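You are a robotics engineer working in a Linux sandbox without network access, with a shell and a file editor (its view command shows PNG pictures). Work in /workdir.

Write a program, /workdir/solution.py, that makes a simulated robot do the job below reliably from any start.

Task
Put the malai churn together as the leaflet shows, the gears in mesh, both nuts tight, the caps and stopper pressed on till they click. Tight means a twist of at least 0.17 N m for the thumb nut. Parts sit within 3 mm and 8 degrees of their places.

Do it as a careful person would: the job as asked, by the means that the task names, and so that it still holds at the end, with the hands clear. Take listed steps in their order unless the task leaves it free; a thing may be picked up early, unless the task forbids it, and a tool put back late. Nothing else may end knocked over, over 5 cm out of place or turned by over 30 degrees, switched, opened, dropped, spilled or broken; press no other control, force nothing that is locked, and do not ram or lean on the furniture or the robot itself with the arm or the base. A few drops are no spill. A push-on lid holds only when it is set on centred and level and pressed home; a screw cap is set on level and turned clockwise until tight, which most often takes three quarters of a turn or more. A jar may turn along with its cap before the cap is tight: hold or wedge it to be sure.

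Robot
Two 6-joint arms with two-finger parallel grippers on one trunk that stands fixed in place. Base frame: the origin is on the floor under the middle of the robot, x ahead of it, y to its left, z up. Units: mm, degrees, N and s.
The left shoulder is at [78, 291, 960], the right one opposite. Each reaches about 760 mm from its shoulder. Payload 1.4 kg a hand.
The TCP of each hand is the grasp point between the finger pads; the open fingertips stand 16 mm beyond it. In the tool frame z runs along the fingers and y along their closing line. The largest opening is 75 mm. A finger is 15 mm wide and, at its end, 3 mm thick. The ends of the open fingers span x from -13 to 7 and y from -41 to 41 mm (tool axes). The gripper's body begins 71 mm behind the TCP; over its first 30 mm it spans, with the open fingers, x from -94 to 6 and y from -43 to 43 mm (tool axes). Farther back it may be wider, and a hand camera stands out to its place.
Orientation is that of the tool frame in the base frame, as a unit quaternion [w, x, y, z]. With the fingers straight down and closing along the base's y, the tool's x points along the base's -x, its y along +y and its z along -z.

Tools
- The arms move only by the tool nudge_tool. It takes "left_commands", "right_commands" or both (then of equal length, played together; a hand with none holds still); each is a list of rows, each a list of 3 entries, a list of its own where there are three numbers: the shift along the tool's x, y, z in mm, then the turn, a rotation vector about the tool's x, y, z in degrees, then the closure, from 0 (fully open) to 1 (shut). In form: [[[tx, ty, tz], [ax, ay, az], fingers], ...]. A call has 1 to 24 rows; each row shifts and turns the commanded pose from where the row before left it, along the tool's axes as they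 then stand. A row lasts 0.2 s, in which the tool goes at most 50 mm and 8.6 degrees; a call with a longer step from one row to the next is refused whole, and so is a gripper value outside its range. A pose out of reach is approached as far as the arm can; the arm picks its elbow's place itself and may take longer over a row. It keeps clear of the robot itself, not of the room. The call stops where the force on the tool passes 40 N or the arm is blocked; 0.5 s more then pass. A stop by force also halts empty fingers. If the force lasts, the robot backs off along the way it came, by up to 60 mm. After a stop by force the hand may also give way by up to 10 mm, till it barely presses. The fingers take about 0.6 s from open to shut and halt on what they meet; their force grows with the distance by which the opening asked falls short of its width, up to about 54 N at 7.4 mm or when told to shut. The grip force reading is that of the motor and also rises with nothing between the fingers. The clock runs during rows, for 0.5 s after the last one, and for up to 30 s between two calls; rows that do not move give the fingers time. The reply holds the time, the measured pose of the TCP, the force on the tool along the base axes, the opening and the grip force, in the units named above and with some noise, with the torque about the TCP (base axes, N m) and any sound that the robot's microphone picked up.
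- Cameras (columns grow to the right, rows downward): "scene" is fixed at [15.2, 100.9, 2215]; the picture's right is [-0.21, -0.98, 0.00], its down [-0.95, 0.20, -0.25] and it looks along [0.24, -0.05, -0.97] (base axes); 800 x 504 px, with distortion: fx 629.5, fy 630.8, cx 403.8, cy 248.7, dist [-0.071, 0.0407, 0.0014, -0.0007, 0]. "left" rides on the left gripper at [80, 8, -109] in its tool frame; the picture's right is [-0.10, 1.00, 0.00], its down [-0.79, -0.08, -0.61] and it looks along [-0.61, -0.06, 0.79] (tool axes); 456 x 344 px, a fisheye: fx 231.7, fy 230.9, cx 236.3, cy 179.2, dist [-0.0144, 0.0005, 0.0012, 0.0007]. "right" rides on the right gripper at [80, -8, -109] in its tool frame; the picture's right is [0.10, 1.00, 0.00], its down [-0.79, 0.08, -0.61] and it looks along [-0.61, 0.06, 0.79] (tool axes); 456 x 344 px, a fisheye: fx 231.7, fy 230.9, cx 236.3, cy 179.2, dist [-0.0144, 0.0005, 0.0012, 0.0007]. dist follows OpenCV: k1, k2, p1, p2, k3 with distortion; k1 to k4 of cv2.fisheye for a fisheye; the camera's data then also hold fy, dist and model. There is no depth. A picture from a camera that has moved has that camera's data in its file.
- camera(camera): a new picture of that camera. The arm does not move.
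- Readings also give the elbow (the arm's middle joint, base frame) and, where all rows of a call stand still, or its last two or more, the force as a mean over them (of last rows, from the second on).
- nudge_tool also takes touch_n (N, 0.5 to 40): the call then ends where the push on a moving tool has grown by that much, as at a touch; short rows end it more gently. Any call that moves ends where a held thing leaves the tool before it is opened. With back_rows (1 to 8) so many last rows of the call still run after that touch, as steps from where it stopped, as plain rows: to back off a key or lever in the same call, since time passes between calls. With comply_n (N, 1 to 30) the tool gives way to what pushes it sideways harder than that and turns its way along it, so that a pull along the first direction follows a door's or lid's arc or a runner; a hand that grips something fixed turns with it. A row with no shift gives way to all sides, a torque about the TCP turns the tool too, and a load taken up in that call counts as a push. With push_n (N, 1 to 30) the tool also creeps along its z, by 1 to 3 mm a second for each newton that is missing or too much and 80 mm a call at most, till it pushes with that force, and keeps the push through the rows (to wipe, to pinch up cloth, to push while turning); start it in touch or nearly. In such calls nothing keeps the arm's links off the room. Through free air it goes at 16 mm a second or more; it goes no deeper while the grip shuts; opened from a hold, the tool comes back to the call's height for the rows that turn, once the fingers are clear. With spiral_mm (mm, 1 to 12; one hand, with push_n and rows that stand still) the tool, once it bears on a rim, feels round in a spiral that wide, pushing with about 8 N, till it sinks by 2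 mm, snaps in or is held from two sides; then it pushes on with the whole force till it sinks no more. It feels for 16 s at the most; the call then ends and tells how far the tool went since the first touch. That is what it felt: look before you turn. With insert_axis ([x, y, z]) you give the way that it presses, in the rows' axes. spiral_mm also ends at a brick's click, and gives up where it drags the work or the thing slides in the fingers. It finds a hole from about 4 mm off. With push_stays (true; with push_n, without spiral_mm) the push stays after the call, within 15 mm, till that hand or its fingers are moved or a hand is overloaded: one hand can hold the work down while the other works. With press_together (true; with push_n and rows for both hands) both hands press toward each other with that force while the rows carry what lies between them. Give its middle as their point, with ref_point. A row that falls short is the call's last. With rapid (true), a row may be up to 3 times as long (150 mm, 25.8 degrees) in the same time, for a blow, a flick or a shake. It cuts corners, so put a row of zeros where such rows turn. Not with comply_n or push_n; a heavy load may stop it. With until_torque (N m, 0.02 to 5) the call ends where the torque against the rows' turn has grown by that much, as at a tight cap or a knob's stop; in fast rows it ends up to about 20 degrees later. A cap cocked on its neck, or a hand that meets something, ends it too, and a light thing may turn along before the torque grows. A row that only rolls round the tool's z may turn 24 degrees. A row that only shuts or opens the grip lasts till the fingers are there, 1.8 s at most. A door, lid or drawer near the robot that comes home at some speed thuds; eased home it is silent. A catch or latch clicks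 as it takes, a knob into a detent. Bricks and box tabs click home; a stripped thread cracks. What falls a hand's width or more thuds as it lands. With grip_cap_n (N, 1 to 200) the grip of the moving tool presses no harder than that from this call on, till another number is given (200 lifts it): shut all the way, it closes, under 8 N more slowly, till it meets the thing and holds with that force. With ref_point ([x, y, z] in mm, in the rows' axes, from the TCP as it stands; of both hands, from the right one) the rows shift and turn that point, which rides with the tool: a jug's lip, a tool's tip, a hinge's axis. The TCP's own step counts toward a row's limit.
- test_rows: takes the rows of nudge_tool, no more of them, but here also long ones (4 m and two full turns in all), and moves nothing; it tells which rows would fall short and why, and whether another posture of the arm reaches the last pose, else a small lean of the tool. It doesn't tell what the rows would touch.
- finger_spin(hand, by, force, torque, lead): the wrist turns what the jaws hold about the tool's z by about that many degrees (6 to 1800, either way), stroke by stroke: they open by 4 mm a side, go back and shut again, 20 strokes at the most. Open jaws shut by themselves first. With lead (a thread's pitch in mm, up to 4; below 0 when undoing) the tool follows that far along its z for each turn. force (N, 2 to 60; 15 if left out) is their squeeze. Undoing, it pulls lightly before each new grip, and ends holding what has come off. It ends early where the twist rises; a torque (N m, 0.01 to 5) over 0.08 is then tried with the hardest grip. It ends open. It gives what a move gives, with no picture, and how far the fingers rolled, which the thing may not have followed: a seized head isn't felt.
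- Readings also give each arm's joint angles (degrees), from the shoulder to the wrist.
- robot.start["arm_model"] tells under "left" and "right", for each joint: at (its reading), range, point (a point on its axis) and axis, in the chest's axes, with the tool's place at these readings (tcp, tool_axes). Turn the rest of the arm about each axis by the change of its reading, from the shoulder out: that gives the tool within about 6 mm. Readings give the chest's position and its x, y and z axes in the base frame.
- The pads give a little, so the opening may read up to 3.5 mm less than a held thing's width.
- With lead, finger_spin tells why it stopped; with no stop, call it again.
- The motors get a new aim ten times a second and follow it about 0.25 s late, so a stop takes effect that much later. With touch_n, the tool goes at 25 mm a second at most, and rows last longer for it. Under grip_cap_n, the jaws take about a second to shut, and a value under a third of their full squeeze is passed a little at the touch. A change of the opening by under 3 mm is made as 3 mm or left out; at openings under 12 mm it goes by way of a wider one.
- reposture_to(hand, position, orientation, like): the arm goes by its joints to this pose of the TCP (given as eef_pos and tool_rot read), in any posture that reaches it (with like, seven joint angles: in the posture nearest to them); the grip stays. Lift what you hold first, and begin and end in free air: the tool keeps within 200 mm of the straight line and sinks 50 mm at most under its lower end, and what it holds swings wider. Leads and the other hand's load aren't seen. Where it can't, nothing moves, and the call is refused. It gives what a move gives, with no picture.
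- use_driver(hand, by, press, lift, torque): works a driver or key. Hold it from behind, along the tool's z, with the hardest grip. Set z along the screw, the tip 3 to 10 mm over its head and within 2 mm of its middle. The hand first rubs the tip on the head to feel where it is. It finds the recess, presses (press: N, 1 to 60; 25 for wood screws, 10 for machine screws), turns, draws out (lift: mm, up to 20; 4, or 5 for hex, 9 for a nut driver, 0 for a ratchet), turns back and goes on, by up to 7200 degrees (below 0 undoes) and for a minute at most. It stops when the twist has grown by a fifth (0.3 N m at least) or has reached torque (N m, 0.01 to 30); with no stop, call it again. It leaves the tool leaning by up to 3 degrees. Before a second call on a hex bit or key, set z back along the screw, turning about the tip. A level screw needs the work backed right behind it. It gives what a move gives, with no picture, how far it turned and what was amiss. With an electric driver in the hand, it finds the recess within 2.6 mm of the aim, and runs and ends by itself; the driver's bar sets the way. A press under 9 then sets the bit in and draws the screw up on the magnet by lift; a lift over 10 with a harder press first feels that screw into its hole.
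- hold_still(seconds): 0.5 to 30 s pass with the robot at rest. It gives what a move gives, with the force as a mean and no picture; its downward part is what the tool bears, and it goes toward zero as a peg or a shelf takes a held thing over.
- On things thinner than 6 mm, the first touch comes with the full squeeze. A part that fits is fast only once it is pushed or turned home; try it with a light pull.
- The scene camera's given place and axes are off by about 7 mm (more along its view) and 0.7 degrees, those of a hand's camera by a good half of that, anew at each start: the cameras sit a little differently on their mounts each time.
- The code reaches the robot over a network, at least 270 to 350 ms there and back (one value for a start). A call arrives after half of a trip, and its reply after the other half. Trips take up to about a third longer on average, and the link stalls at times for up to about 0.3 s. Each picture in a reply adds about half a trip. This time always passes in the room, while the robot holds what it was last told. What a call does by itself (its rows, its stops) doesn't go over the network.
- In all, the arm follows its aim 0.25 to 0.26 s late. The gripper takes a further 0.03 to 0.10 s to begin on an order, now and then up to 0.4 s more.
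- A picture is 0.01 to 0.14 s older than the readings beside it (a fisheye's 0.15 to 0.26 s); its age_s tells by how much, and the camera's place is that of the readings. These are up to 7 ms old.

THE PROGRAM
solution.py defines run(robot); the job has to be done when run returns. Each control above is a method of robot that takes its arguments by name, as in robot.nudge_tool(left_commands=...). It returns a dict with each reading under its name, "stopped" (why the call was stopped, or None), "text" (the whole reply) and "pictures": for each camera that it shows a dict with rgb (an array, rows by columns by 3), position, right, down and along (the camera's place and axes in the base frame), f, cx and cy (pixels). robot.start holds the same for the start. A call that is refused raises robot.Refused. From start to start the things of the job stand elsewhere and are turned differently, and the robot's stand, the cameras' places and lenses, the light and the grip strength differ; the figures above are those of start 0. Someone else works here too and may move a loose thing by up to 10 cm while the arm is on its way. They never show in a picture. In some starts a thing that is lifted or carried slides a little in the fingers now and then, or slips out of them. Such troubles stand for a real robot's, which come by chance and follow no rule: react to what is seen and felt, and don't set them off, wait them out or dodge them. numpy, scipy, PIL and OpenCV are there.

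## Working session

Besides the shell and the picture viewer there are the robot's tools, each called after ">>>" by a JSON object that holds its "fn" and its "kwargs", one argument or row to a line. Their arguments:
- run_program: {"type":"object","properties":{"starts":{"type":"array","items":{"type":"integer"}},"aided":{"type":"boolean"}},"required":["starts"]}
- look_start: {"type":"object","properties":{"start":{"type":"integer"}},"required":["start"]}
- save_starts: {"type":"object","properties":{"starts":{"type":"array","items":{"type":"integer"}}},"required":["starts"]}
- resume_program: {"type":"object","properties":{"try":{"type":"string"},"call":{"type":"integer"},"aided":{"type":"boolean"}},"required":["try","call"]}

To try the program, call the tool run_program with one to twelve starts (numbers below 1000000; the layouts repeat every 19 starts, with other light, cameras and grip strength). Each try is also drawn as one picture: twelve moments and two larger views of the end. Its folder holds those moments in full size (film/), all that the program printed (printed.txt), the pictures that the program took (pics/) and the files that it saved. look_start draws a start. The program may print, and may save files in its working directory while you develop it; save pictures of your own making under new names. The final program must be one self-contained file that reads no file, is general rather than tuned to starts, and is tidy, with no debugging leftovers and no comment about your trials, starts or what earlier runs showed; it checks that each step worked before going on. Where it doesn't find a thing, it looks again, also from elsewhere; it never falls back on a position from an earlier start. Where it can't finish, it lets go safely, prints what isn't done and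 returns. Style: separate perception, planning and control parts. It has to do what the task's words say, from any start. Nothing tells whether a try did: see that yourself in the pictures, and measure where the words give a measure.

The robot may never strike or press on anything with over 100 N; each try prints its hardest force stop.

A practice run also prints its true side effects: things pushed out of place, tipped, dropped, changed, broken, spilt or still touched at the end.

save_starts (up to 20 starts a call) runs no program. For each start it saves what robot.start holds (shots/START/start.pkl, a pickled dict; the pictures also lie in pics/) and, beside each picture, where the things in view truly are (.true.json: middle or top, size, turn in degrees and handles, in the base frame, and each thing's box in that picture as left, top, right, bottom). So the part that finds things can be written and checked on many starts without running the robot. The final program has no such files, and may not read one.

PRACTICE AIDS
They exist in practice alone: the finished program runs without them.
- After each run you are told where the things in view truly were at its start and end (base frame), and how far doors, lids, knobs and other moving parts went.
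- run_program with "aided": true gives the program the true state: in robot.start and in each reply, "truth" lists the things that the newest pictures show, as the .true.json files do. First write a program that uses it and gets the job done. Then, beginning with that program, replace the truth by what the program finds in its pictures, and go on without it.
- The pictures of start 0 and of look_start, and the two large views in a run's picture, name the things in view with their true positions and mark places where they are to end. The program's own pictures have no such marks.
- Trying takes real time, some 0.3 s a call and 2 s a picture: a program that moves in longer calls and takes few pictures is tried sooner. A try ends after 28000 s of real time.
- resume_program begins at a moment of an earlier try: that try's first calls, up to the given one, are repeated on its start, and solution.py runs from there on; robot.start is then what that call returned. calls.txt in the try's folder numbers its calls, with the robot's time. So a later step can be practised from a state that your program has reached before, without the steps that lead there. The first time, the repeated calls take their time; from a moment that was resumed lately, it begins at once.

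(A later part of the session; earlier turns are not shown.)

```bash
cd /workdir/src; cat f_planning.py
```

```text
# ======================================================================================================
# Planning: free ways and places to look from
# ======================================================================================================

ROOMY = 30.0  # clearances are not told apart beyond this
CRUISE = TABLE + 55  # no loose part reaches higher, wherever it may have got to


def gap_between(a, b):
    return (cdist(a[:, :3], b[:, :3]) - a[:, 3:] - b[:, 3]).min()


class World:
    """Everything that is known to stand on the table or in the robot's way."""

    def __init__(self):
        self.fixtures, self.boards, self.parts = [Body("slab", SLAB, pose())], [], []
        self.front = self.wall = -math.inf
        self.setbacks, self.chance = 0, np.random.default_rng(0)

    def whim(self):
        """A chance term for ratings. It grows with each setback, so that a plan which has failed gives way to others."""
        return self.chance.normal(0, min(self.setbacks, 4))

    @property
    def bodies(self):
        return self.fixtures + self.boards + self.parts

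    def named(self, name):
        return [part for part in self.parts if part.name == name]

    def swapped(self, part, other):
        """A copy of this world with another body instead of a part."""
        world = copy.copy(self)
        world.parts = [other if body is part else body for body in self.parts]
        return world

    def near(self, body):
        """The other bodies that may hide some of this one."""
        return [b for b in self.boards + self.parts if b is not body and b.distance(body.middle[None])[0] < body.solid.radius + 30]

    def on_table(self, xy, margin=0.0):
        """Whether these places are on the table, and not behind the leaflet's foot or far from both boards."""
        P = np.concatenate([xy, np.full(xy.shape[:-1] + (1,), TABLE + 5)], -1).reshape(-1, 3)
        near = self.board_distance(P) < 260
        clear = np.min([body.distance(P) for body in self.fixtures], axis=0) > margin
        return (near & clear & (P[:, 0] > self.front + margin) & (P[:, 1] > self.wall + margin)).reshape(xy.shape[:-1])

    def board_distance(self, P):
        return np.min([board.distance(P.reshape(-1, 3)) for board in self.boards], axis=0).reshape(P.shape[:-1])

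    def ground(self, P):
        """The height of the table or the board under each point."""
        on = [np.all(np.abs(apply(inv(board.T), P)[:, :2]) < BOARD.high[:2] - 1, axis=1) for board in self.boards]
        return np.where(np.any(on, axis=0), BOARD_TOP, TABLE)

    def ground_gap(self, body):
        """How far a body is above the table and the boards; negative if it is sunk into them."""
        P = apply(body.T, body.solid.points)
        return min(P[:, 2].min() - TABLE, self.board_distance(P).min())

    def ledges(self, point, reach):
        """The outward directions of the boards' edges that are within reach of a point."""
        for board in self.boards:
            local = apply(inv(board.T), point)
            beyond = np.abs(local[:2]) - BOARD.high[:2]
            for k in (0, 1):
                if abs(beyond[k]) < reach and beyond[1 - k] < reach:
                    yield board.T[:3, k] * np.sign(local[k])

    def ledge_distance(self, P):
        beyond = [(np.abs(apply(inv(board.T), P)[:, :2]) - BOARD.high[:2] + 1).max(1) for board in self.boards]
        return np.abs(beyond).min(0)

    def room(self, P, part):
        """How far each point is from all that stands on the table, the part and the boards apart."""
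        return np.min([body.distance(P) for body in self.fixtures + self.parts if body is not part], axis=0)

    def clearance(self, balls, ignore=(), floor=TABLE):
        gap = min(ROOMY, (balls[:, 2] - balls[:, 3]).min() - floor, (balls[:, 1] - balls[:, 3]).min() - self.wall - 10)
        for body in self.bodies:
            if body not in ignore:
                near = np.linalg.norm(balls[:, :3] - body.middle, axis=1) - balls[:, 3] < body.solid.radius + gap
                if near.any():
                    gap = min(gap, (body.distance(balls[near, :3]) - balls[near, 3]).min())
        return gap


class Planner:
    """Plans for one arm, with the other arm at its resting place."""

    def __init__(self, world, arm, width=None, ignore=()):
        self.world, self.arm, self.kin = world, arm, arm.kin
        self.hand = hand_balls(arm.width if width is None else width)
        self.hand[self.hand[:, 2] < -30, 3] += 3.0
        self.ignore, self.cargo = list(ignore), np.zeros((0, 4))
        if arm.held:
            points = arm.held.body.solid.points
            points = apply(arm.held.T, points[::len(points) // 120 + 1])
            self.cargo = np.c_[points, np.zeros(len(points))]
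            self.ignore.append(arm.held.body)
        other = arm.rig.other(arm)
        strangers = other.balls(other.home)
        self.strangers = strangers[(strangers[:, 3] > 6) | (np.arange(len(strangers)) % 4 == 0)]

    def clearance(self, q, laden=True, floor=TABLE):
        T = self.kin.fk(q)
        hand = np.vstack([carried(T, self.hand)] + [carried(T, self.cargo)] * laden)
        upper, fore = self.kin.link_balls(q)
        balls = np.vstack([hand, fore])
        return min(self.world.clearance(balls, self.ignore, floor), gap_between(balls, self.strangers) - 8.0,
                   gap_between(hand, upper) + 8.0)

    def rate(self, T, away=None, graze=0.0):
        """How well the tool can stand at T and come there from T shifted by away; None if it can't.

        The hand may come nearer to things than usual by graze."""
        away = -30 * T[:3, 2] if away is None else away
        q = self.kin.ik(T)
        if q is None or self.clearance(q, False) < -1.2 - graze:
            return None
        high, near = (self.kin.ik(shifted(T, d)) for d in (away, 5 * unit(away)))
        if high is None or near is None:
            return None
        room = min(self.clearance(near, False), self.clearance(high, False))
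        slack = min(np.minimum(p - self.kin.limits[:, 0], self.kin.limits[:, 1] - p).min() for p in (q, high))
        if room < 1.0 - graze:
            return None
        return min(room, 6.0) + min(slack, 20) / 5 - abs(q[5]) / 40 - max(0, 45 - q[2]) / 10 + self.world.whim() / 2

    def straight(self, A, B, step=15.0):
        """Postures along a straight line of the tool, or None."""
        x = difference(B, A)
        count = math.ceil(max(np.linalg.norm(x[:3]) / step, np.linalg.norm(x[3:]) / 5, 1))
        leg = [self.kin.ik(nudged(A, x * k / count), 0.0) for k in range(1, count + 1)]
        return None if any(q is None for q in leg) else leg

    def sweep(self, a, b):
        """Postures between two postures."""
        count = math.ceil(max(np.abs(b - a)[:3].max() / 2.5, np.abs(b - a).max() / 7, 1))
        return [a + (b - a) * k / count for k in range(1, count + 1)]

    def raised(self, q, height, gap=-math.inf):
        """A leg from the posture up to a height; it slants where plumb up is out of reach or not free by the gap."""
        T = self.kin.fk(q)
        if height < T[2, 3] + 5:
            return []
        inward = unit((self.kin.foot - T[:3, 3]) * [1, 1, 0])
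        for pull in [inward * k for k in (0, 8, 20, -20, 45, -45, 80, -80, 130)] + [EX * k for k in (30, 60, 100)]:
            leg = self.straight(T, shifted(T, pull + EZ * (height - T[2, 3])))
            if leg and self.free(leg, gap):
                return leg
        return None

    def free(self, leg, gap, floor=TABLE):
        return gap == -math.inf or all(self.clearance(q, floor=floor) >= gap for q in leg[::-1])

    def route(self, start, goal, margin=15.0, cruise=CRUISE):
        """Legs that bring the arm from posture to posture by the lowest free way, or None."""
        ends = [min(margin, self.clearance(q)) - 2.0 for q in (start, goal)]
        low = min(self.kin.fk(q)[2, 3] for q in (start, goal))
        for height in low + np.array([0, 25, 50, 80, 110, 140, 180, 230, 290]):
            up, down = self.raised(start, height, ends[0]), self.raised(goal, height, ends[1])
            if up is None or down is None:
                continue
            across = self.sweep((up or [start])[-1], (down or [goal])[-1])
            short = np.abs(across[-1] - start).max() < 8
            if self.free(across, min(ends)) if short else self.free(across, margin - 2.0, cruise - margin):
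                return [leg for leg in (up, across, down[-2::-1] + [goal] if down else []) if leg]
        return None

    def detour(self, start, goal):
        """Legs from posture to posture by way of the arm's resting place, or None."""
        halves = self.route(start, self.arm.home, 8.0), self.route(self.arm.home, goal, 8.0)
        return None if None in halves else halves[0] + halves[1]

    def stroke(self, point):
        """The longest run of postures in which the tool turns clockwise round the plumb line through a point."""
        outward, runs = heading(point - self.kin.foot), [[]]
        for slant in (0, 10, 18):
            turns = [rot(EZ * (outward + yaw)) @ rot(-EY * slant) @ DOWN for yaw in range(100, -101, -10)]
            postures = [self.kin.ik(pose(point + EZ * slant / 12 - R @ PAD, R), 6.0) for R in turns]
            groups = itertools.groupby(postures, lambda q: q is not None and self.clearance(q, False) > 1)
            runs += [list(run) for free, run in groups if free]
            if max(map(len, runs)) > 10:
                break
        return max(runs, key=len)

    def viewpoint(self, target, size, bearing):
        """A posture from which the camera sees all within size of the target, looking about along the bearing."""
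        outward = heading(target - self.kin.foot)
        tall = [body for body in self.world.parts if body.distance(target[None])[0] > 12]
        for distance in (115 + size) * np.array([1, 1.15, 1.35, 1.65, 2.1]):
            above = min(26.0, 40 - math.degrees(size / distance))
            for slope, swerve in ((36, 0), (36, 20), (36, -20), (48, 0), (22, 0), (48, 30), (48, -30), (8, 0)):
                eye = target + rot(EZ * (bearing + swerve)) @ rot(-EY * slope) @ EZ * distance
                if any(body.solid.hides(apply(inv(body.T), target[None]), apply(inv(body.T), eye))[0] for body in tall):
                    continue
                for rise, turn in itertools.product((above, above - 10), (0, 0.4)):
                    yaw = bearing + swerve + turn * wrap(outward - bearing - swerve)
                    R = rot(EZ * yaw) @ rot(-EY * (slope + rise - 37)) @ DOWN
                    q = self.kin.ik(pose(eye - R @ self.arm.mount[:3, 3], R))
                    if q is not None and self.clearance(q, floor=CRUISE - 18) >= 18:
                        return q
        return None


# ======================================================================================================
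# Planning: grips, and places to put things down
# ======================================================================================================

def side_grips(part):
    """The grips from any side that suit how the part lies, each with how far the tool leans for it."""
    R, foot = part.T[:3, :3], part.bottom
    for grip in itertools.chain(*(from_any_side(*pinch) for pinch in PINCHES[part.name])):
        closing, along = R[2] @ grip.T[:3, 1:3]
        if abs(closing) < (0.36 if part.name == "paddle" else 0.27) and along < -0.55:
            balls = carried(grip.T, hand_balls(grip.width + 2))
            if lowest(part.T, balls) > foot - 1.2 and (part.solid.distance(balls[:, :3]) - balls[:, 3]).min() > -1:
                yield grip, math.degrees(math.acos(min(-along, 1)))


def lowest(T, balls):
    return (apply(T, balls[:, :3])[:, 2] - balls[:, 3]).min()


def placings(world, arm, part, churn, place):
    """For each grip with which the arm can reach the part's place: (how well, the grip, the part's yaw there)."""
    grips = UPRIGHT_GRIPS[part.name]
    planner, rated = Planner(world, arm, grips[0].width + 8, [part]), {}
    seats = {yaw: churn.seat(place, yaw, place.drop) for yaw in churn.yaws(place)}
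    away = churn.hover(place, 0)[:3, 3] - churn.seat(place, 0, place.drop)[:3, 3]
    for grip, (yaw, seat) in itertools.product(grips, seats.items()):
        key = tuple(np.round((seat @ grip.T)[:3].ravel(), 2))
        if key not in rated:
            rated[key] = planner.rate(seat @ grip.T, away)
        if rated[key] is not None:
            yield rated[key] - grip.cost, grip, yaw


def plan_mount(world, arm, part, churn, place):
    """The best grip and yaw with which the arm can take the part straight to its place, or None."""
    if tilt(part.T) > 4:
        return None
    planner = Planner(world, arm, UPRIGHT_GRIPS[part.name][0].width + 12, [part])
    pick = functools.lru_cache(None)(lambda grip: planner.rate(part.T @ grip.T))
    return strongest((pick(grip) + rating, grip, yaw) for rating, grip, yaw in placings(world, arm, part, churn, place)
                     if pick(grip) is not None)


def transfers(world, arm, part, options, count, graze=0.0):
    """The first workable ones of some options, each (cost, grip, poses for the part), as (score, grip, pose)."""
    planners = functools.lru_cache(lambda width: Planner(world, arm, width + 12, [part]))
    picks = functools.lru_cache(None)(lambda grip: planners(grip.width).rate(part.T @ grip.T, graze=graze))
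    found = []
    for cost, grip, poses in sorted(options, key=lambda option: option[0] + world.whim() / 2):
        if picks(grip) is not None:
            rated = [(planners(grip.width).rate(T @ grip.T), T) for T in poses]
            workable = [(picks(grip) + rating - cost, grip, T) for rating, T in rated if rating is not None]
            found, count = found + workable, count - bool(workable)
            if count == 0:
                break
    return sorted(found, key=lambda option: -option[0])


def free_spots(world, arms, part):
    """A few places apart from each other where the part can be put down within the arms' easy reach, the best first."""
    xy, radius = Plan((150, -600), (600, 650), 15.0).xy.reshape(-1, 2), part.solid.radius
    P = np.c_[xy, np.zeros(len(xy))][world.on_table(xy, radius + 35)]
    P[:, 2] = world.ground(P)
    room, ledge = world.room(P + 8 * EZ, part) - radius, world.ledge_distance(P) - min(radius, 60)
    stretch = np.max([np.abs(level_distance(P, arm.kin.foot) - 350) for arm in arms], axis=0)
    score = np.minimum(room, 50) + np.minimum(ledge, 30) + 2 * (P[:, 2] - TABLE) - stretch / 4 - (stretch / 40) ** 3
    score[(room < 5) | (ledge < 3)] = -np.inf
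    for _ in range(3):
        if np.isfinite(score).any():
            spot = P[np.argmax(score)]
            yield spot
            score[level_distance(P, spot) < 60] = -np.inf


def ways_down(part, grips, spot, tilts):
    """Options for putting the part down at a spot, tilted by one of the tilts so that the tool leans the less."""
    kind = KINDS[part.name]
    for grip, pick_lean in grips:
        flip = rot(EX * 180) if kind.two_faced and grip.T[2, 2] > 0 else np.eye(3)
        along = flip @ grip.T[:3, 2]
        axis = unit(np.cross(along, -EZ)) if abs(along[2]) < 0.999 else flip @ grip.T[:3, 1]
        axis = EX * math.copysign(1, axis[0]) if kind.bladed and abs(along[2]) < 0.7 else axis
        hidden = apply(inv(grip.T), kind.centre)[0] < -10
        for angle in tilts:
            R = rot(axis * angle) @ flip
            T = pose(-R @ kind.centre * [1, 1, 0] - EZ * (part.solid.points @ R[2]).min(), R)
            put_lean = lean(T @ grip.T)
            if put_lean < 64 and lowest(T @ grip.T, hand_balls(grip.width + 4)) > -1:
                cost = grip.cost + (pick_lean / 30) ** 2 + (put_lean / 30) ** 2 + abs(wrap(angle, 90)) / 8 + 4 * hidden
                yield cost, grip, (upright(spot, yaw) @ T for yaw, T in zip(range(0, 360, 20), itertools.repeat(T)))


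def plan_restage(world, arm, part, taker, graze=0.0, directly=False):
    """Grips, and poses in which to put the part down, so that it stands ready for the taker or is a step nearer to that."""
    kind, grips, spots = KINDS[part.name], list(side_grips(part)), list(free_spots(world, [arm, taker], part))
    for spot in spots[:1 if directly else None]:
        options = ways_down(part, grips, spot, range(0, kind.rights + 1, 5))
        found = transfers(world, arm, part, options, 1 if directly else 6, graze)
        if found:
            return found
    for spot in spots if kind.sides and not directly else ():
        for option in transfers(world, arm, part, ways_down(part, grips, spot, (80, 90, 100)), 4, graze)[:12]:
            T = option[2]
            lying = part.at(pose(T[:3, 3], swing(T[:3, 2], unit(T[:3, 2] * [1, 1, 0])) @ T[:3, :3]))
            if plan_restage(world.swapped(part, lying), taker, lying, taker, directly=True):
                return [option]
    return []


def awkwardness(T, arms):
    """By how much the places on a pot at T are too far from the arms, or too near."""
    middles = [level_distance(T[:3, 3], arm.kin.foot) for arm in arms]
    studs = apply(T, [[STUD, 0, 0], [-STUD, 0, 0]])
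    reaches = level_distance(studs, arms[1].kin.foot)
    return max(*middles, reaches.max() - 15, 400) - 400 + 290 - min(*middles, reaches.min() + 30, studs[:, 0].min() + 35, 290)


def plan_pot(world, arms, pot):
    """An arm, a grip and a pose that bring the pot within easy reach of both arms, or None if that gains little."""
    xy = Plan((220, -150), (460, 151), 10.0).xy.reshape(-1, 2)
    P = np.c_[xy, np.full(len(xy), TABLE)][world.on_table(xy, 75)]
    P = P[(world.ground(P) == TABLE) & (world.ledge_distance(P) > 70)]
    goals = [(awkwardness(T, arms) + 2 * max(0, 115 - room) + level_distance(p, pot.T[:3, 3]) / 20 + abs(turn) / 8, T)
             for p, room in zip(P, world.room(P + 15 * EZ, pot)) if room > 75
             for turn in (0, 25, -25, 50, -50, 75, -75) for T in [upright(p, heading(pot.T[:3, 0]) + turn)]]
    goals = sorted((goal for goal in goals if goal[0] < awkwardness(pot.T, arms) - 35), key=lambda goal: goal[0])[:80:4]
    options = [(cost / 5 + (pick_lean / 15) ** 2, grip, [T]) for grip, pick_lean in side_grips(pot) for cost, T in goals]
    plans = [(score, arm, grip, T) for arm in arms for score, grip, T in transfers(world, arm, pot, options, 12)[:1]]
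    return strongest(plans)
```

```bash
cd /workdir/src; cat g_control.py
```

```text
# ======================================================================================================
# Control
# ======================================================================================================

class Trouble(Exception):
    """A step did not go as planned; the job looks again and tries anew."""


class Halted(Trouble):
    """A move ended early."""


class Friction:
    """Learns by how many degrees each joint's aim must lead it to make it move, up or down, under a given load."""

    USUAL = np.array([[0.43, 0, 0, 0], [0.34, 0.15, -0.03, 0], [0.86, 0.04, 0.02, -0.28], [1.1, 0.27, -0.08, 0],
                      [0.99, 0.38, -0.19, 0], [0.9, 0, 0, 0]])

    def __init__(self):
        self.terms = self.USUAL.copy()
        self.doubt = np.tile(np.diag(np.array([0.12, 0.015, 0.015, 0.1]) ** 2), (6, 1, 1))

    @staticmethod
    def features(way, load):
        return np.c_[way, way * np.abs(load), load, np.ones(6)]

    def lead(self, way, load):
        """The way is 1 or -1 for a joint that is to move, and 0 for one that is to rest without strain."""
        return (self.terms * self.features(way, load)).sum(1)

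    def learn(self, way, load, lead):
        misses = np.clip(lead - self.lead(way, load), -0.5, 0.5)
        for j, f in enumerate(self.features(way, load)):
            if way[j]:
                self.doubt[j, 3, 3] += 0.02 ** 2
                gain = self.doubt[j] @ f / (f @ self.doubt[j] @ f + 0.17 ** 2)
                self.terms[j] += gain * misses[j]
                self.doubt[j] -= np.outer(gain, f @ self.doubt[j])


def row_count(A, B, shift=45.0, turn=8.0):
    x = difference(B, A)
    return max(np.linalg.norm(x[:3]) / shift, np.linalg.norm(x[3:]) / turn)


class Arm:
    """One arm: its joints as read (q), its joints as last told (aim), and ways to move it in spite of friction."""

    STIFFNESS = np.radians([80.0, 80.0, 80.0, 4.7, 4.7, 4.4])  # N m a degree
    WINDUP = np.array([0.18, 0.07, 0.04, 0.13, 0.17, 0.08])  # how far a moving link trails its motor
    BREAKAWAY = np.array([1.6, 1.6, 1.2])  # about how hard a tap must be to stir each joint of the wrist
    MOST_ROWS = 150  # the aim is set anew after so many rows, whose small errors add up

    def __init__(self, rig, hand, start):
        self.rig, self.hand = rig, hand
        self.kin = Kinematics(start["arm_model"][hand], np.round(start["chest position"], -1))
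        self.friction = Friction()
        self.read(start)
        self.aim, self.closure = self.reading.copy(), 0.0
        self.q, self.way = self.reading.copy(), np.zeros(6)
        self.held, self.burden, self.white = None, 0.0, None
        self.home = self.station(260, 335, 1000, 10, 0)
        self.breakaway, self.rows = self.BREAKAWAY.copy(), 0
        self.mount = inv(self.kin.nominal(self.reading)) @ camera_pose(start["pictures"][hand])

    # --- readings ---

    def read(self, reply):
        """Takes the joint angles, made finer by the tool's pose, which is given with more digits."""
        q = np.array(reply[self.hand + "_joint angles"])[REAL_JOINTS]
        T = pose(reply[self.hand + "_eef_pos"], Rotation.from_quat(np.roll(reply[self.hand + "_tool_rot"], -1)).as_matrix())
        weights = 1 / np.array([0.06, 0.06, 0.06, 0.05, 0.05, 0.05])
        A = np.vstack([self.kin.jacobian(q) * weights[:, None], np.eye(6) / 0.035])
        misfit = np.concatenate([difference(T, self.kin.nominal(q)) * weights, np.zeros(6)])
        self.reading = q + np.linalg.lstsq(A, misfit, rcond=None)[0]
        self.width = reply[self.hand + "_width"]
        self.force = np.array(reply.get(self.hand + "_mean force", reply[self.hand + "_ft_force"]))
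        self.twist = reply[self.hand + "_wrist_torque"][2]

    def settle_reading(self):
        """The motors run ahead of the links by their backlash and wind-up."""
        strain = self.aim - self.reading
        self.q = self.reading - np.array([0, 0.06, 0.04, 0.12, 0.16, 0.1]) * strain
        self.q[0] -= 0.18 * math.tanh(strain[0] / 0.12)

    @property
    def T(self):
        return self.kin.fk(self.q)

    def balls(self, q):
        return np.vstack([carried(self.kin.fk(q), hand_balls(self.width)), *self.kin.link_balls(q)])

    def station(self, x, y, z, yaw, outward):
        """The posture for a pose of the tool on the arm's own side of the robot."""
        side = 1 if self.hand == "left" else -1
        return self.kin.ik(pose([x, side * y, z], rot(EZ * side * yaw) @ rot(-EY * outward) @ DOWN), 1.0)

    def strain_for(self, q, force, point=(0, 0, 0)):
        """How far the aim must lead the joints for a point of the tool to exert a force."""
        return np.degrees(self.kin.jacobian(q, point)[:3].T @ force) / 1000 / self.STIFFNESS

    def lead(self, q, way):
        lead = self.friction.lead(way, self.kin.gravity(q))
        return lead + self.strain_for(q, EZ * self.burden, self.held.T[:3, 3]) if self.burden else lead

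    # --- moves ---

    def send(self, aims, **options):
        """Plays the aims, one a row."""
        rows, ends, last = [], [], self.aim
        for aim in aims:
            count = max(1, math.ceil(row_count(self.kin.nominal(last), self.kin.nominal(aim), 48.0, 8.3)))
            ends += [last + (aim - last) * k / count for k in range(1, count + 1)]
            last = aim
        poses = [self.kin.nominal(q) for q in [self.aim] + ends]
        for A, B in zip(poses, poses[1:]):
            step = inv(A) @ B
            rows.append([step[:3, 3].tolist(), rotvec(step[:3, :3]).tolist(), self.closure])
        self.rows += len(rows)
        for k in range(0, len(rows), 24):
            self.aim = ends[k:k + 24][-1]
            try:
                reply = self.rig.call("nudge_tool", **{self.hand + "_commands": rows[k:k + 24]}, **options)
                fault = reply["stopped"] or "out of reach" in reply["text"] and "out of reach"
            except self.rig.robot.Refused as refusal:
                fault = str(refusal)
            if fault:
                self.regain()
                raise Halted(f"the {self.hand} arm fell short: {fault}")

    def regain(self):
        """Sets the aim anew where the arm is; after a call that ended early, it is not known for either arm."""
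        self.aim = self.reading + self.lead(self.q, np.zeros(6))
        self.rows, self.rig.other(self).rows = 0, math.inf
        T, before = self.kin.nominal(self.aim), self.reading  #D
        T = self.kin.nominal(self.aim)
        orientation = np.roll(Rotation.from_matrix(T[:3, :3]).as_quat(), 1)
        try:
            self.rig.call("reposture_to", hand=self.hand, position=T[:3, 3].tolist(), orientation=orientation.tolist(),
                          like=np.insert(self.aim, 2, 0).tolist())
            log(' regained', self.reading - before)  #D
        except self.rig.robot.Refused:
            log('REFUSED')  #D
            self.settle_reading()

    def refresh(self):
        if self.rows > self.MOST_ROWS:
            self.regain()

    def follow(self, *legs, pace=1.0, free=True, **options):
        """Moves along each leg (a list of postures), easing in and out; pace is a share of the top speed."""
        aims, way, last = [], np.zeros(6), self.q
        for leg in legs:
            leg = np.array([last, *leg])
            poses = [self.kin.nominal(q) for q in leg]
            marks = np.cumsum([0] + [row_count(A, B, 40 * pace, 7.2 * pace) + 1e-6 for A, B in zip(poses, poses[1:])])
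            count = math.ceil(marks[-1] + min(4.0, 1.5 + 2 * math.sqrt(marks[-1])))
            speeds = np.minimum(np.minimum(np.arange(1, count + 1) / 2, (np.arange(count, 0, -1) / 4) ** 1.5), 1)
            stops = np.cumsum(speeds) / speeds.sum() * marks[-1]
            if aims and len(aims) + count > 22:
                self.send(aims, **options)
                aims = []
            for q in np.array([np.interp(stops, marks, column) for column in leg.T]).T:
                way = np.clip(way + 10 * (q - last), -1, 1)
                aims.append(q + self.lead(q, way) + self.WINDUP * way)
                last = q
        self.way = way
        self.send(aims + aims[-1:], **options)
        if free and not self.held:
            moved = np.abs(leg[-1] - leg[len(leg) // 2 - 1]) > 1.5
            self.friction.learn(way * (np.abs(way) == 1) * moved, self.kin.gravity(last), self.aim - self.reading)

    def resting_aim(self):
        """An aim under which no joint creeps: the wrist slack, the other joints half strained."""
        return self.reading + self.lead(self.q, self.way * [0.55, 0.15, 0.0, 0, 0, 0])

    def relax(self):
        self.send([self.resting_aim()])

    def trim(self, point, goal, within, turn=0.0, turn_within=math.inf):
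        """Taps the wrist till a point of the tool is plumb over the goal and the tool has turned by turn degrees."""
        start, blocked = self.T, 0
        for _ in range(7):
            miss, left = (goal - apply(self.T, point))[:2], turn - difference(self.T, start)[5]
            if blocked == 2 or np.linalg.norm(miss) < within and abs(left) < turn_within:
                break
            left *= abs(left) > turn_within / 2
            J = self.kin.jacobian(self.q, point)[[0, 1, 5], 3:]
            steps = np.linalg.solve(J, [*miss, left])
            way = np.sign(steps) * (np.abs(steps) * np.maximum(np.linalg.norm(J[:2], axis=0), 0.5) > 0.5 * within)
            rest, before = self.resting_aim(), self.q
            tap = way * (self.breakaway + np.minimum(np.abs(steps), 1.5) / 0.45)
            self.send([rest + [0, 0, 0, *tap], rest + [0, 0, 0, *(way * np.abs(steps) / 2)]])
            done = (self.q - before)[3:]
            log('   trim', miss, steps, done, (self.q - before)[:3], self.breakaway)  #D
            blocked += np.abs(steps).max() > 1.1 and np.abs(done).max() < 0.15
            lack = np.clip(way * (steps - done), -0.3, 0.25 * (np.abs(steps) < 0.8))
            self.breakaway = np.clip(self.breakaway + lack, self.BREAKAWAY - 0.5, self.BREAKAWAY + 0.8)

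    def drift(self, point):
        """How a point of the tool goes for each millimetre of a dip."""
        way = self.kin.jacobian(self.q, point)[:3, 1]
        return way / -way[2]

    def dip(self, depth, point=(0, 0, 0)):
        """Lowers the tool by the shoulder alone, which keeps what has been trimmed. Returns how far it sank."""
        height = apply(self.T, point)[2]
        self.way[1] = 1.0
        rest, aim = self.resting_aim(), self.resting_aim()
        aim[1] = self.reading[1] + self.lead(self.q, self.way)[1] - depth / self.kin.jacobian(self.q, point)[2, 1]
        count = 2 + math.ceil(depth / 3)
        self.send([rest + (aim - rest) * (1 - (1 - k / count) ** 1.6) for k in range(1, count + 1)])
        return height - apply(self.T, point)[2]

    def press(self, force):
        """Presses down with a force that grows slowly, and eases off again."""
        rest = self.reading + self.lead(self.q, np.zeros(6))
        pressing = self.reading + self.lead(self.q, np.array([0, 1, 1, 0, 0, 0])) + self.strain_for(self.q, -EZ * force)
        self.send([rest + (pressing - rest) * min(k / 8, 1) for k in range(1, 10)])
        log('   press', force, self.force, self.T[:3, 3], '%.1f' % lean(self.T), self.width)  #D
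        self.way = np.zeros(6)
        aim, rest = self.aim, self.resting_aim()
        self.send([aim + (rest - aim) * k / 4 for k in range(1, 5)])

    def wiggle(self, point, radius, twist):
        """Stirs a point of the tool round by the wrist and twists the tool to and fro, while the arm bears down."""
        J, rest = self.kin.jacobian(self.q, point)[[0, 1, 5], 3:], self.aim
        aims = []
        for a in np.radians(np.arange(0, 630, 45)):
            steps = np.linalg.solve(J, [radius * math.cos(a), radius * math.sin(a), twist * math.sin(a * 4 / 7)])
            aims.append(rest + [0, 0, 0, *(steps + 1.1 * np.tanh(steps / 0.15))])
        self.send(aims + [rest])

    def wring(self, point, twist):
        """Turns the tool clockwise about a point of it, harder and harder, till that twist is felt or it has turned far.

        Returns the twist felt, and how far it turned."""
        start, felt = self.T @ pose(point), [0.0]
        for strain in np.repeat([0.1, 0.15, 0.2, 0.25, 0.3, 0.35, 0.4], 2):
            turned = -difference(self.T, start)[5]
            q = self.kin.ik(nudged(start, np.array([0, 0, 0, 0, 0, -turned - 1])) @ pose(-point), 0.0)
            if q is None or turned > 30 or np.mean(felt[-2:]) >= twist:
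                break
            way = np.clip(5 * (q - self.q), -1, 1) * [1, 0.5, 0.5, 0, 0, 0] + [0, 0, 0, 0, 0, 1]
            aim = np.append(q[:5], self.reading[5] + strain / self.STIFFNESS[5]) + self.lead(q, way)
            self.send([(aim + self.aim) / 2, aim, aim, aim])
            felt.append(self.twist)
            log('   wring %.2f turned %.1f felt %.2f' % (strain, turned, self.twist), self.width, apply(self.T, point) - start[:3, 3])  #D
        return np.convolve(felt, [0.5, 0.5]).max(), -difference(self.T, start)[5]

    def open_to(self, width):
        self.closure = float(np.clip(1 - width / OPEN, 0, 1))
        self.send([self.aim])

    def shut(self, force=200):
        self.closure = 1.0
        self.send([self.aim], grip_cap_n=force)

    def grips(self, width):
        """Whether the fingers are shut on something that wide."""
        return self.closure == 1.0 and width - min(4.5, 0.5 * width) < self.width < width + 2.5

    def look(self):
        picture, other = self.rig.call("camera", camera=self.hand)["pictures"][self.hand], self.rig.other(self)
        return View(picture, self, other.balls(other.q))


class Rig:
    """The robot: both arms, kept up to date from each reply."""

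    def __init__(self, robot):
        self.robot, self.clicks = robot, 0
        self.arms = [Arm(self, hand, robot.start) for hand in HANDS]

    def other(self, arm):
        return self.arms[1 - self.arms.index(arm)]

    def call(self, name, **arguments):
        reply = getattr(self.robot, name)(**arguments)
        self.clicks += any(sound in str(reply.get("heard")) for sound in ("snap", "click"))
        if name != "camera":
            if "heard" in reply["text"] or reply["stopped"]: log('   !!', reply["stopped"], reply.get("heard"))  #D
            for arm in self.arms:
                arm.read(reply)
                arm.settle_reading()
        return reply


class Mover:
    """Moves the arms along free ways; only one of them is away from its resting place at a time."""

    def __init__(self, rig, world):
        self.rig, self.world = rig, world

    def travel(self, arm, q, **options):
        if q is None:
            raise Trouble(f"that is out of the {arm.hand} arm's reach")
        if q is not arm.home:
            self.park(self.rig.other(arm))
        planner = Planner(self.world, arm)
        legs = planner.route(arm.q, q, **options) or planner.detour(arm.q, q)
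        if legs is None:
            raise Trouble(f"there is no free way for the {arm.hand} arm")
        arm.refresh()
        arm.follow(*legs)

    def travel_to(self, arm, T, **options):
        self.travel(arm, arm.kin.ik(T, 0.0), **options)

    def park(self, arm):
        if np.abs(arm.q - arm.home).max() > 4:
            self.travel(arm, arm.home)

    def glide(self, arm, T, pace=0.5, free=True):
        leg = Planner(self.world, arm).straight(arm.T, T)
        if leg is None:
            raise Trouble(f"the {arm.hand} arm cannot go straight on")
        arm.follow(leg, pace=pace, free=free)

    def rise(self, arm, by):
        leg = Planner(self.world, arm).raised(arm.q, arm.T[2, 3] + by)
        if leg:
            arm.follow(leg, pace=0.5, free=False)

    def lower(self, arm, T):
        """Goes down to T in stages, so that the force stays low if the part sticks."""
        for _ in range(8):
            above = arm.T[2, 3] - T[2, 3]
            self.glide(arm, shifted(T, EZ * max(0.0, above - 24)), 0.3, False)
            sank = above - (arm.T[2, 3] - T[2, 3])
            log(' lower %.1f %.1f' % (above, sank), arm.force)  #D
            if above <= 24 or sank < 12:
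                break
```

```bash
cd /workdir/src; sed -n 1,330p h_job.py
```

```text
# ======================================================================================================
# The job: finding things
# ======================================================================================================

class Scout:
    """Looks round with the hand cameras, and keeps the world up to date."""

    STATIONS = [(300, 310, 965, 0, -8), (370, 330, 960, 40, 5), (300, 320, 965, 90, -5), (400, 300, 960, -25, 15),
                (330, 170, 965, -20, -6), (400, 130, 965, -85, 5), (270, 90, 975, -50, 10), (290, 250, 965, -100, -12)]

    def __init__(self, mover):
        self.mover, self.world, self.arms, self.album = mover, mover.world, mover.rig.arms, []

    def survey(self):
        """Pictures of the whole table, from well above all that stands on it."""
        views = []
        for arm in self.arms:
            self.mover.park(arm)
        for arm in self.arms:
            arm.refresh()
            for q in itertools.starmap(arm.station, self.STATIONS):
                if q is not None:
                    arm.follow([q])
                    views.append(arm.look())
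            arm.follow([arm.home])
        return views

    def get_bearings(self):
        """Finds the cameras' mounts, the arms' errors and all that is on the table. Returns the pot."""
        world = self.world
        for arm in self.arms:
            arm.follow([arm.home])
        for arm in self.arms:
            arm.follow([arm.station(330, 300, 960, 0, 10)])
            views = []
            for width in (20, 48, OPEN):
                arm.open_to(width)
                views.append(arm.look())
            arm.mount, borne = find_mount(views, arm.mount)
            log('mount', borne)  #D
            arm.follow([arm.home])
        self.album = views = self.survey()
        own = {arm: [view for view in views if view.arm is arm] for arm in self.arms}
        world.boards = [find_board(own[arm], side)[1] for arm, side in zip(self.arms, (1, -1))]
        borne = calibrate(self.arms, views, world.boards, world.boards, (25, 18, 12, 8, 5, 3, 3, 2, 2))
        for arm in self.arms:
            arm.white = table_colour(own[arm], world.boards)
        world.front, world.wall = find_table_edges(views, world.boards)
        world.fixtures.append(find_leaflet(views, world.boards)[1])
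        score, pot = find_pot(views, (180, -300), (700, 300))
        score2, spindle, holder = find_spindle(views, world.boards)
        log('bearings %.2f %.2f %.2f' % (borne, score, score2), truth(pot), truth(spindle), world.front, world.wall)  #D
        world.parts += [pot, spindle, holder]
        for name in KINDS:
            self.search(name, views)
        return pot

    def look_at(self, point, size):
        """Pictures of all within size of a point, from three sides."""
        arm = min(self.arms, key=lambda arm: level_distance(point, arm.kin.foot))
        outward, views = heading(point - arm.kin.foot), []
        for swerve in (55, 0, -55) if arm.q[5] < 0 else (-55, 0, 55):
            q = Planner(self.world, arm).viewpoint(point, size, outward + swerve)
            if q is not None:
                self.mover.travel(arm, q)
                views.append(arm.look())
        if len(self.album) < 60 and views:
            self.album = self.album + views
            calibrate(self.arms, self.album, self.world.boards, self.world.boards, (3, 2))
        return views

    def wanting(self, name):
        """How many of the named parts are still to be found."""
        return sum(place.name == name for place in LEAFLET_STEPS) - len(self.world.named(name))

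    def examine(self, name, spot):
        """Looks closely at a spot where the named part may be, and notes what is there."""
        views = self.look_at(spot, SOLIDS[name].radius + 5)
        names = next((pair for pair in LOOKALIKES if name in pair), [name])
        score, part = strongest(recognise(other, spot, views, self.world) for other in names) if views else (0, None)
        log('examine', name, spot[:2], '%.2f' % score, part and (part.name, 'tilt %.0f' % tilt(part.T), bool(part.flat), truth(part)), [int(np.linalg.norm(v.T[:3, 3] - spot)) for v in views])  #D
        if score > 0.33 and all(np.linalg.norm(part.middle - other.middle) > 14 for other in self.world.parts):
            self.world.parts.append(part)

    def search(self, name, views, tries=3, by_colour=True):
        """Examines what may be the named part in the views, till there are as many as the leaflet shows."""
        tried, tries = [], tries + self.wanting(name)
        while self.wanting(name) > 0 and len(tried) < tries:
            spots = sightings(views, self.world, name if by_colour else None)
            spot = next((spot for spot in spots if all(level_distance(spot, old) > 20 for old in tried)), None)
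            if spot is None:
                break
            tried.append(spot)
            self.examine(name, centred(spot, nearest(views, spot, 4), name) if by_colour else spot)

    def find_again(self, part, nearby=False):
        """Seeks a part that is not known to be where it was: on that very spot if it is nearby, and round about."""
        self.world.parts.remove(part)
        spot = np.array([*part.middle[:2], BOARD_TOP + 5])
        wanting = self.wanting(part.name)
        if part.name == "spindle":
            return
        if nearby:
            self.examine(part.name, spot)
        if self.wanting(part.name) == wanting:
            self.search(part.name, self.look_at(spot, 110), 1)

    def find_anywhere(self, name):
        """Seeks a part on the whole table: from high up, then by outline alone, then from nearer."""
        views = self.survey()
        if name == "spindle":
            score, spindle, _ = find_spindle(views, self.world.boards)
            self.world.parts += [spindle] * (score > 0.3)
            return
        self.search(name, views)
        self.search(name, views, by_colour=False)
        for board, x, y in itertools.product(self.world.boards, (-110, 110), (-100, 100)):
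            if self.wanting(name) > 0:
                self.search(name, self.look_at(apply(board.T, [x, y, 15]), 110), 1)

    def find_churn(self, churn):
        middle = churn["pot"].middle[:2]
        score, found = find_pot(self.survey(), middle - 200, middle + 200, churn["lid"] is not None)
        log('FOUND CHURN %.2f' % score, truth(found))  #D
        if score > 0.25:
            churn.relocate(found)


# ======================================================================================================
# The job: handling things
# ======================================================================================================

class Missing(Trouble):
    """A part is not where it was thought to be."""

    def __init__(self, part):
        super().__init__(f"the {part.name} is not where it was")
        self.part = part


class Handler:
    """Takes parts and puts them down, watching all the while."""

    def __init__(self, mover):
        self.mover, self.world = mover, mover.world

    def confirm(self, part, view):
        """Fits a part that is about to be taken to a picture from just above it."""
        before, others = part.T, self.world.near(part)
        spread = [3, 3, 0.3, 0.3, 0.3, 5] if part.flat else [3, 3, 0.5, 1.5, 1.5, 2]
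        stayed, moved = part.at(before), part.at(before)
        slide(moved, [view], others, lattice(7))
        borne, twin = strongest((fit(twin, [view], information(spread) + spin_lock(part), others), twin)
                                for twin in (stayed, moved))
        alike = likeness(twin, [view], []) if part.name in KINDS else 1.0
        log('confirm', part.name, 'borne %.2f alike %.2f' % (borne, alike), difference(twin.T, before), truth(twin))  #D
        if borne < 0.12 or alike < 0.25 or borne + alike < (0.6 if part.name in KINDS else 1.22):
            raise Missing(part)
        part.T = twin.T

    def watch(self, arm):
        """Checks the part in the hand and how it sits there. Returns the picture."""
        if not arm.grips(arm.held.grip.width):
            raise Trouble(f"the {arm.held.body.name} has slipped")
        view = arm.look()
        see_held(view)
        return view

    def come_down(self, arm, point, goal, slack):
        """Brings a point of the tool, which is a little over the goal, down to within slack of it."""
        high = lambda: apply(arm.T, point)[2] - goal[2]
        arm.relax()
        arm.trim(point, goal - arm.drift(point) * max(high() - slack / 2, 0), 1.0)
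        for attempt in range(3):
            if high() <= slack or arm.dip(high() - slack / 2 + 0.4 * attempt, point) < 0.1 and attempt:
                break

    def pick(self, arm, part, grip):
        mover, T = self.mover, part.T @ grip.T
        mover.travel_to(arm, backed(T, 30))
        arm.open_to(grip.width + 12)
        self.confirm(part, arm.look())
        T, point = part.T @ grip.T, apply(inv(grip.T), grip.pinch)
        mover.glide(arm, shifted(T, EZ * 4))
        log(' at', difference(arm.T, T), 'lean %.0f' % lean(T), arm.hand, arm.q.round())  #D
        self.come_down(arm, point, apply(T, point), grip.slack)
        guess = inv(arm.T) @ part.T
        arm.shut()
        log(' closed', difference(arm.T, T), arm.width, grip.width)  #D
        if not arm.grips(grip.width):
            arm.open_to(grip.width + 12)
            self.withdraw(arm)
            raise Missing(part)
        arm.held = Held(part, grip, shifted(guess, -EY * apply(guess, grip.pinch)[1]))
        see_taken(arm.look())
        arm.burden = WEIGHTS.get(part.name, 0.0)
        mover.rise(arm, 35)

    def let_go(self, arm, gap=8.0):
        held, arm.burden = arm.held, 0.0
        arm.relax()
        held.body.T, arm.held = arm.T @ held.T, None
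        arm.open_to(held.grip.width + gap)

    def withdraw(self, arm):
        """Draws the open hand back; where one finger is under the part, it does so level at first."""
        if abs(arm.T[2, 1]) > 0.45:
            self.mover.glide(arm, shifted(arm.T, 24 * unit(arm.T[:3, 2] * [-1, -1, 0]) + EZ), 0.2, False)
        self.mover.glide(arm, backed(arm.T, 30), 0.3, False)

    def put_down(self, arm, T):
        """Puts the part in the hand down at the pose T, or as near to that as its place in the hand allows."""
        mover, held = self.mover, arm.held
        high = lambda tool: held.body_at(tool).bottom - held.body.at(T).bottom
        tool = T @ held.grip.T
        mover.travel_to(arm, backed(tool, 30), cruise=TABLE + 25 if held.body.name == "pot" else CRUISE)
        self.watch(arm)
        if Planner(self.world, arm).rate(T @ inv(held.T), 8 * EZ, 2.0) is not None:
            tool = T @ inv(held.T)
        mover.glide(arm, shifted(tool, EZ * (8 - high(tool))), free=False)
        arm.burden = 0.0
        mover.glide(arm, shifted(tool, EZ * (-1 - high(tool))), 0.3, False)
        for _ in range(3):
            above = high(arm.T)
            log(' put high %.1f' % above, difference(arm.T @ held.T, T), 'lean %.0f' % lean(arm.T), arm.force)  #D
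            if above < 1.0 or arm.dip(above + 1) < 0.3 and above < 3:
                break
        self.let_go(arm, 12 if held.body.name == "pot" else 8)
        self.withdraw(arm)

    def unload(self, arm):
        """Empties the hand after a mishap. Tells whether the part was still in it."""
        held = arm.held
        arm.shut()
        if arm.grips(held.grip.width):
            self.mover.rise(arm, 30)
            self.put_down(arm, held.origin)
            return True
        self.let_go(arm)
        self.mover.rise(arm, 40)
        return False


class Fitter:
    """Fits parts to the churn."""

    def __init__(self, handler, scout, churn):
        self.handler, self.scout, self.churn = handler, scout, churn
        self.mover, self.world, self.rig = handler.mover, handler.world, handler.mover.rig
        self.unsure = set()

    def approach(self, arm, place, yaw):
        """Brings the part over its place, and makes sure that the churn is still there."""
        for _ in range(3):
            self.mover.travel_to(arm, self.churn.hover(place, yaw) @ inv(arm.held.T))
            if self.churn.see(self.handler.watch(arm)):
                return
            self.scout.find_churn(self.churn)
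        raise Trouble("the churn is not to be seen")

    def aim_at(self, arm, place, k, yaw):
        """Hovers over a mouth, and trims till the part is in line with it."""
        churn, within = self.churn, place.mouths[k][2] * (1 if place.mouths[k] is place.mouths[-1] else 1.5)
        turn_within = math.inf if place.yaws is ANY_YAW else 0.5 if place.name == "lid" else 2.0
        self.mover.glide(arm, churn.mouth(place, k, yaw, 6) @ inv(arm.held.T), free=False)
        arm.relax()
        for attempt in range(5):
            churn.see(self.handler.watch(arm))
            point, mouth, now = arm.held.T[:3, 3], churn.mouth(place, k, yaw), arm.T @ arm.held.T
            goal, turn = mouth[:3, 3] - arm.drift(point) * (now[2, 3] - mouth[2, 3]), difference(mouth, now)[5]
            log(' hover gap %.1f' % (now[2, 3] - mouth[2, 3]), 'miss', (goal - now[:3, 3])[:2], 'turn', difference(mouth, now)[3:])  #D
            if level_distance(goal, now[:3, 3]) < within and abs(turn) < turn_within or attempt == 4:
                break
            arm.trim(point, goal, 0.7 * within, turn, 0.8 * turn_within)

    def enter(self, arm, place, k, yaw):
        """Gets the part started into or onto a mouth. Tells whether that worked."""
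        self.aim_at(arm, place, k, yaw)
        point, mouth = arm.held.T[:3, 3], self.churn.mouth(place, k, yaw)
        depth = lambda: mouth[2, 3] - apply(arm.T, point)[2]
        enough = min(5.0, mouth[2, 3] - self.churn.seat(place, yaw, place.drop)[2, 3] - 2.5)
        for more in (2, 4, 7, 10):
            arm.dip(enough + more - depth(), point)
            log(' dip to %.1f of %.1f' % (depth(), enough), arm.force)  #D
            if depth() >= enough:
                return True
        arm.look()  #D
        for radius in (1.0, 2.0):
            arm.wiggle(point, radius, radius * (1 if place.name == "lid" else 7))
            log(' wiggled to %.1f of %.1f' % (depth(), enough), arm.force)  #D
            if depth() >= enough:
                return True
        return place.home == "click" and depth() > 1.5

    def press_home(self, arm, high, clicks):
        """Presses harder and harder till a click is heard or, if none is due, till the part is down."""
        for force in (8, 14, 20, 26):
            if self.rig.clicks > clicks if clicks is not None else force > 14 and high() < 1.5:
                break
            arm.press(force)
            log(' PRESSED %.1f' % high(), arm.force)  #D

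    def insert(self, arm, place, yaw):
        """Takes the part from over its place down to its seat. Tells whether it got there."""
        seat, clicks = lambda above=0.0: self.churn.seat(place, yaw, place.drop + above), self.rig.clicks
        high = lambda: (arm.T @ arm.held.T)[2, 3] - seat()[2, 3]
        if not all(self.enter(arm, place, k, yaw) for k in range(len(place.mouths))):
            return self.rig.clicks > clicks
        for attempt in range(3):
            if high() > 2.5:
                self.mover.lower(arm, seat(-2) @ inv(arm.held.T))
            log(' DOWN', difference(arm.T @ arm.held.T, seat()), arm.force)  #D
            if high() < 3.5 or place.pressed or attempt == 2:
                break
            arm.look()  #D
            arm.wiggle(arm.held.T[:3, 3], 1.0, 2 if place.name == "lid" else 14)
        if place.pressed:
            self.press_home(arm, high, clicks if place.home == "click" else None)
        return self.rig.clicks > clicks or high() < (6 if place.home == "click" else 3.5)

    def mount(self, arm, part, grip, place, yaw):
        """Takes a part to its place, lets it go there and has a look at it."""
        churn, clicks = self.churn, self.rig.clicks
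        self.handler.pick(arm, part, grip)
        for _ in range(3):
            self.approach(arm, place, yaw)
            if self.insert(arm, place, yaw):
                break
            arm.look()  #D
            self.mover.rise(arm, churn.hover(place, yaw)[2, 3] - (arm.T @ arm.held.T)[2, 3])
```

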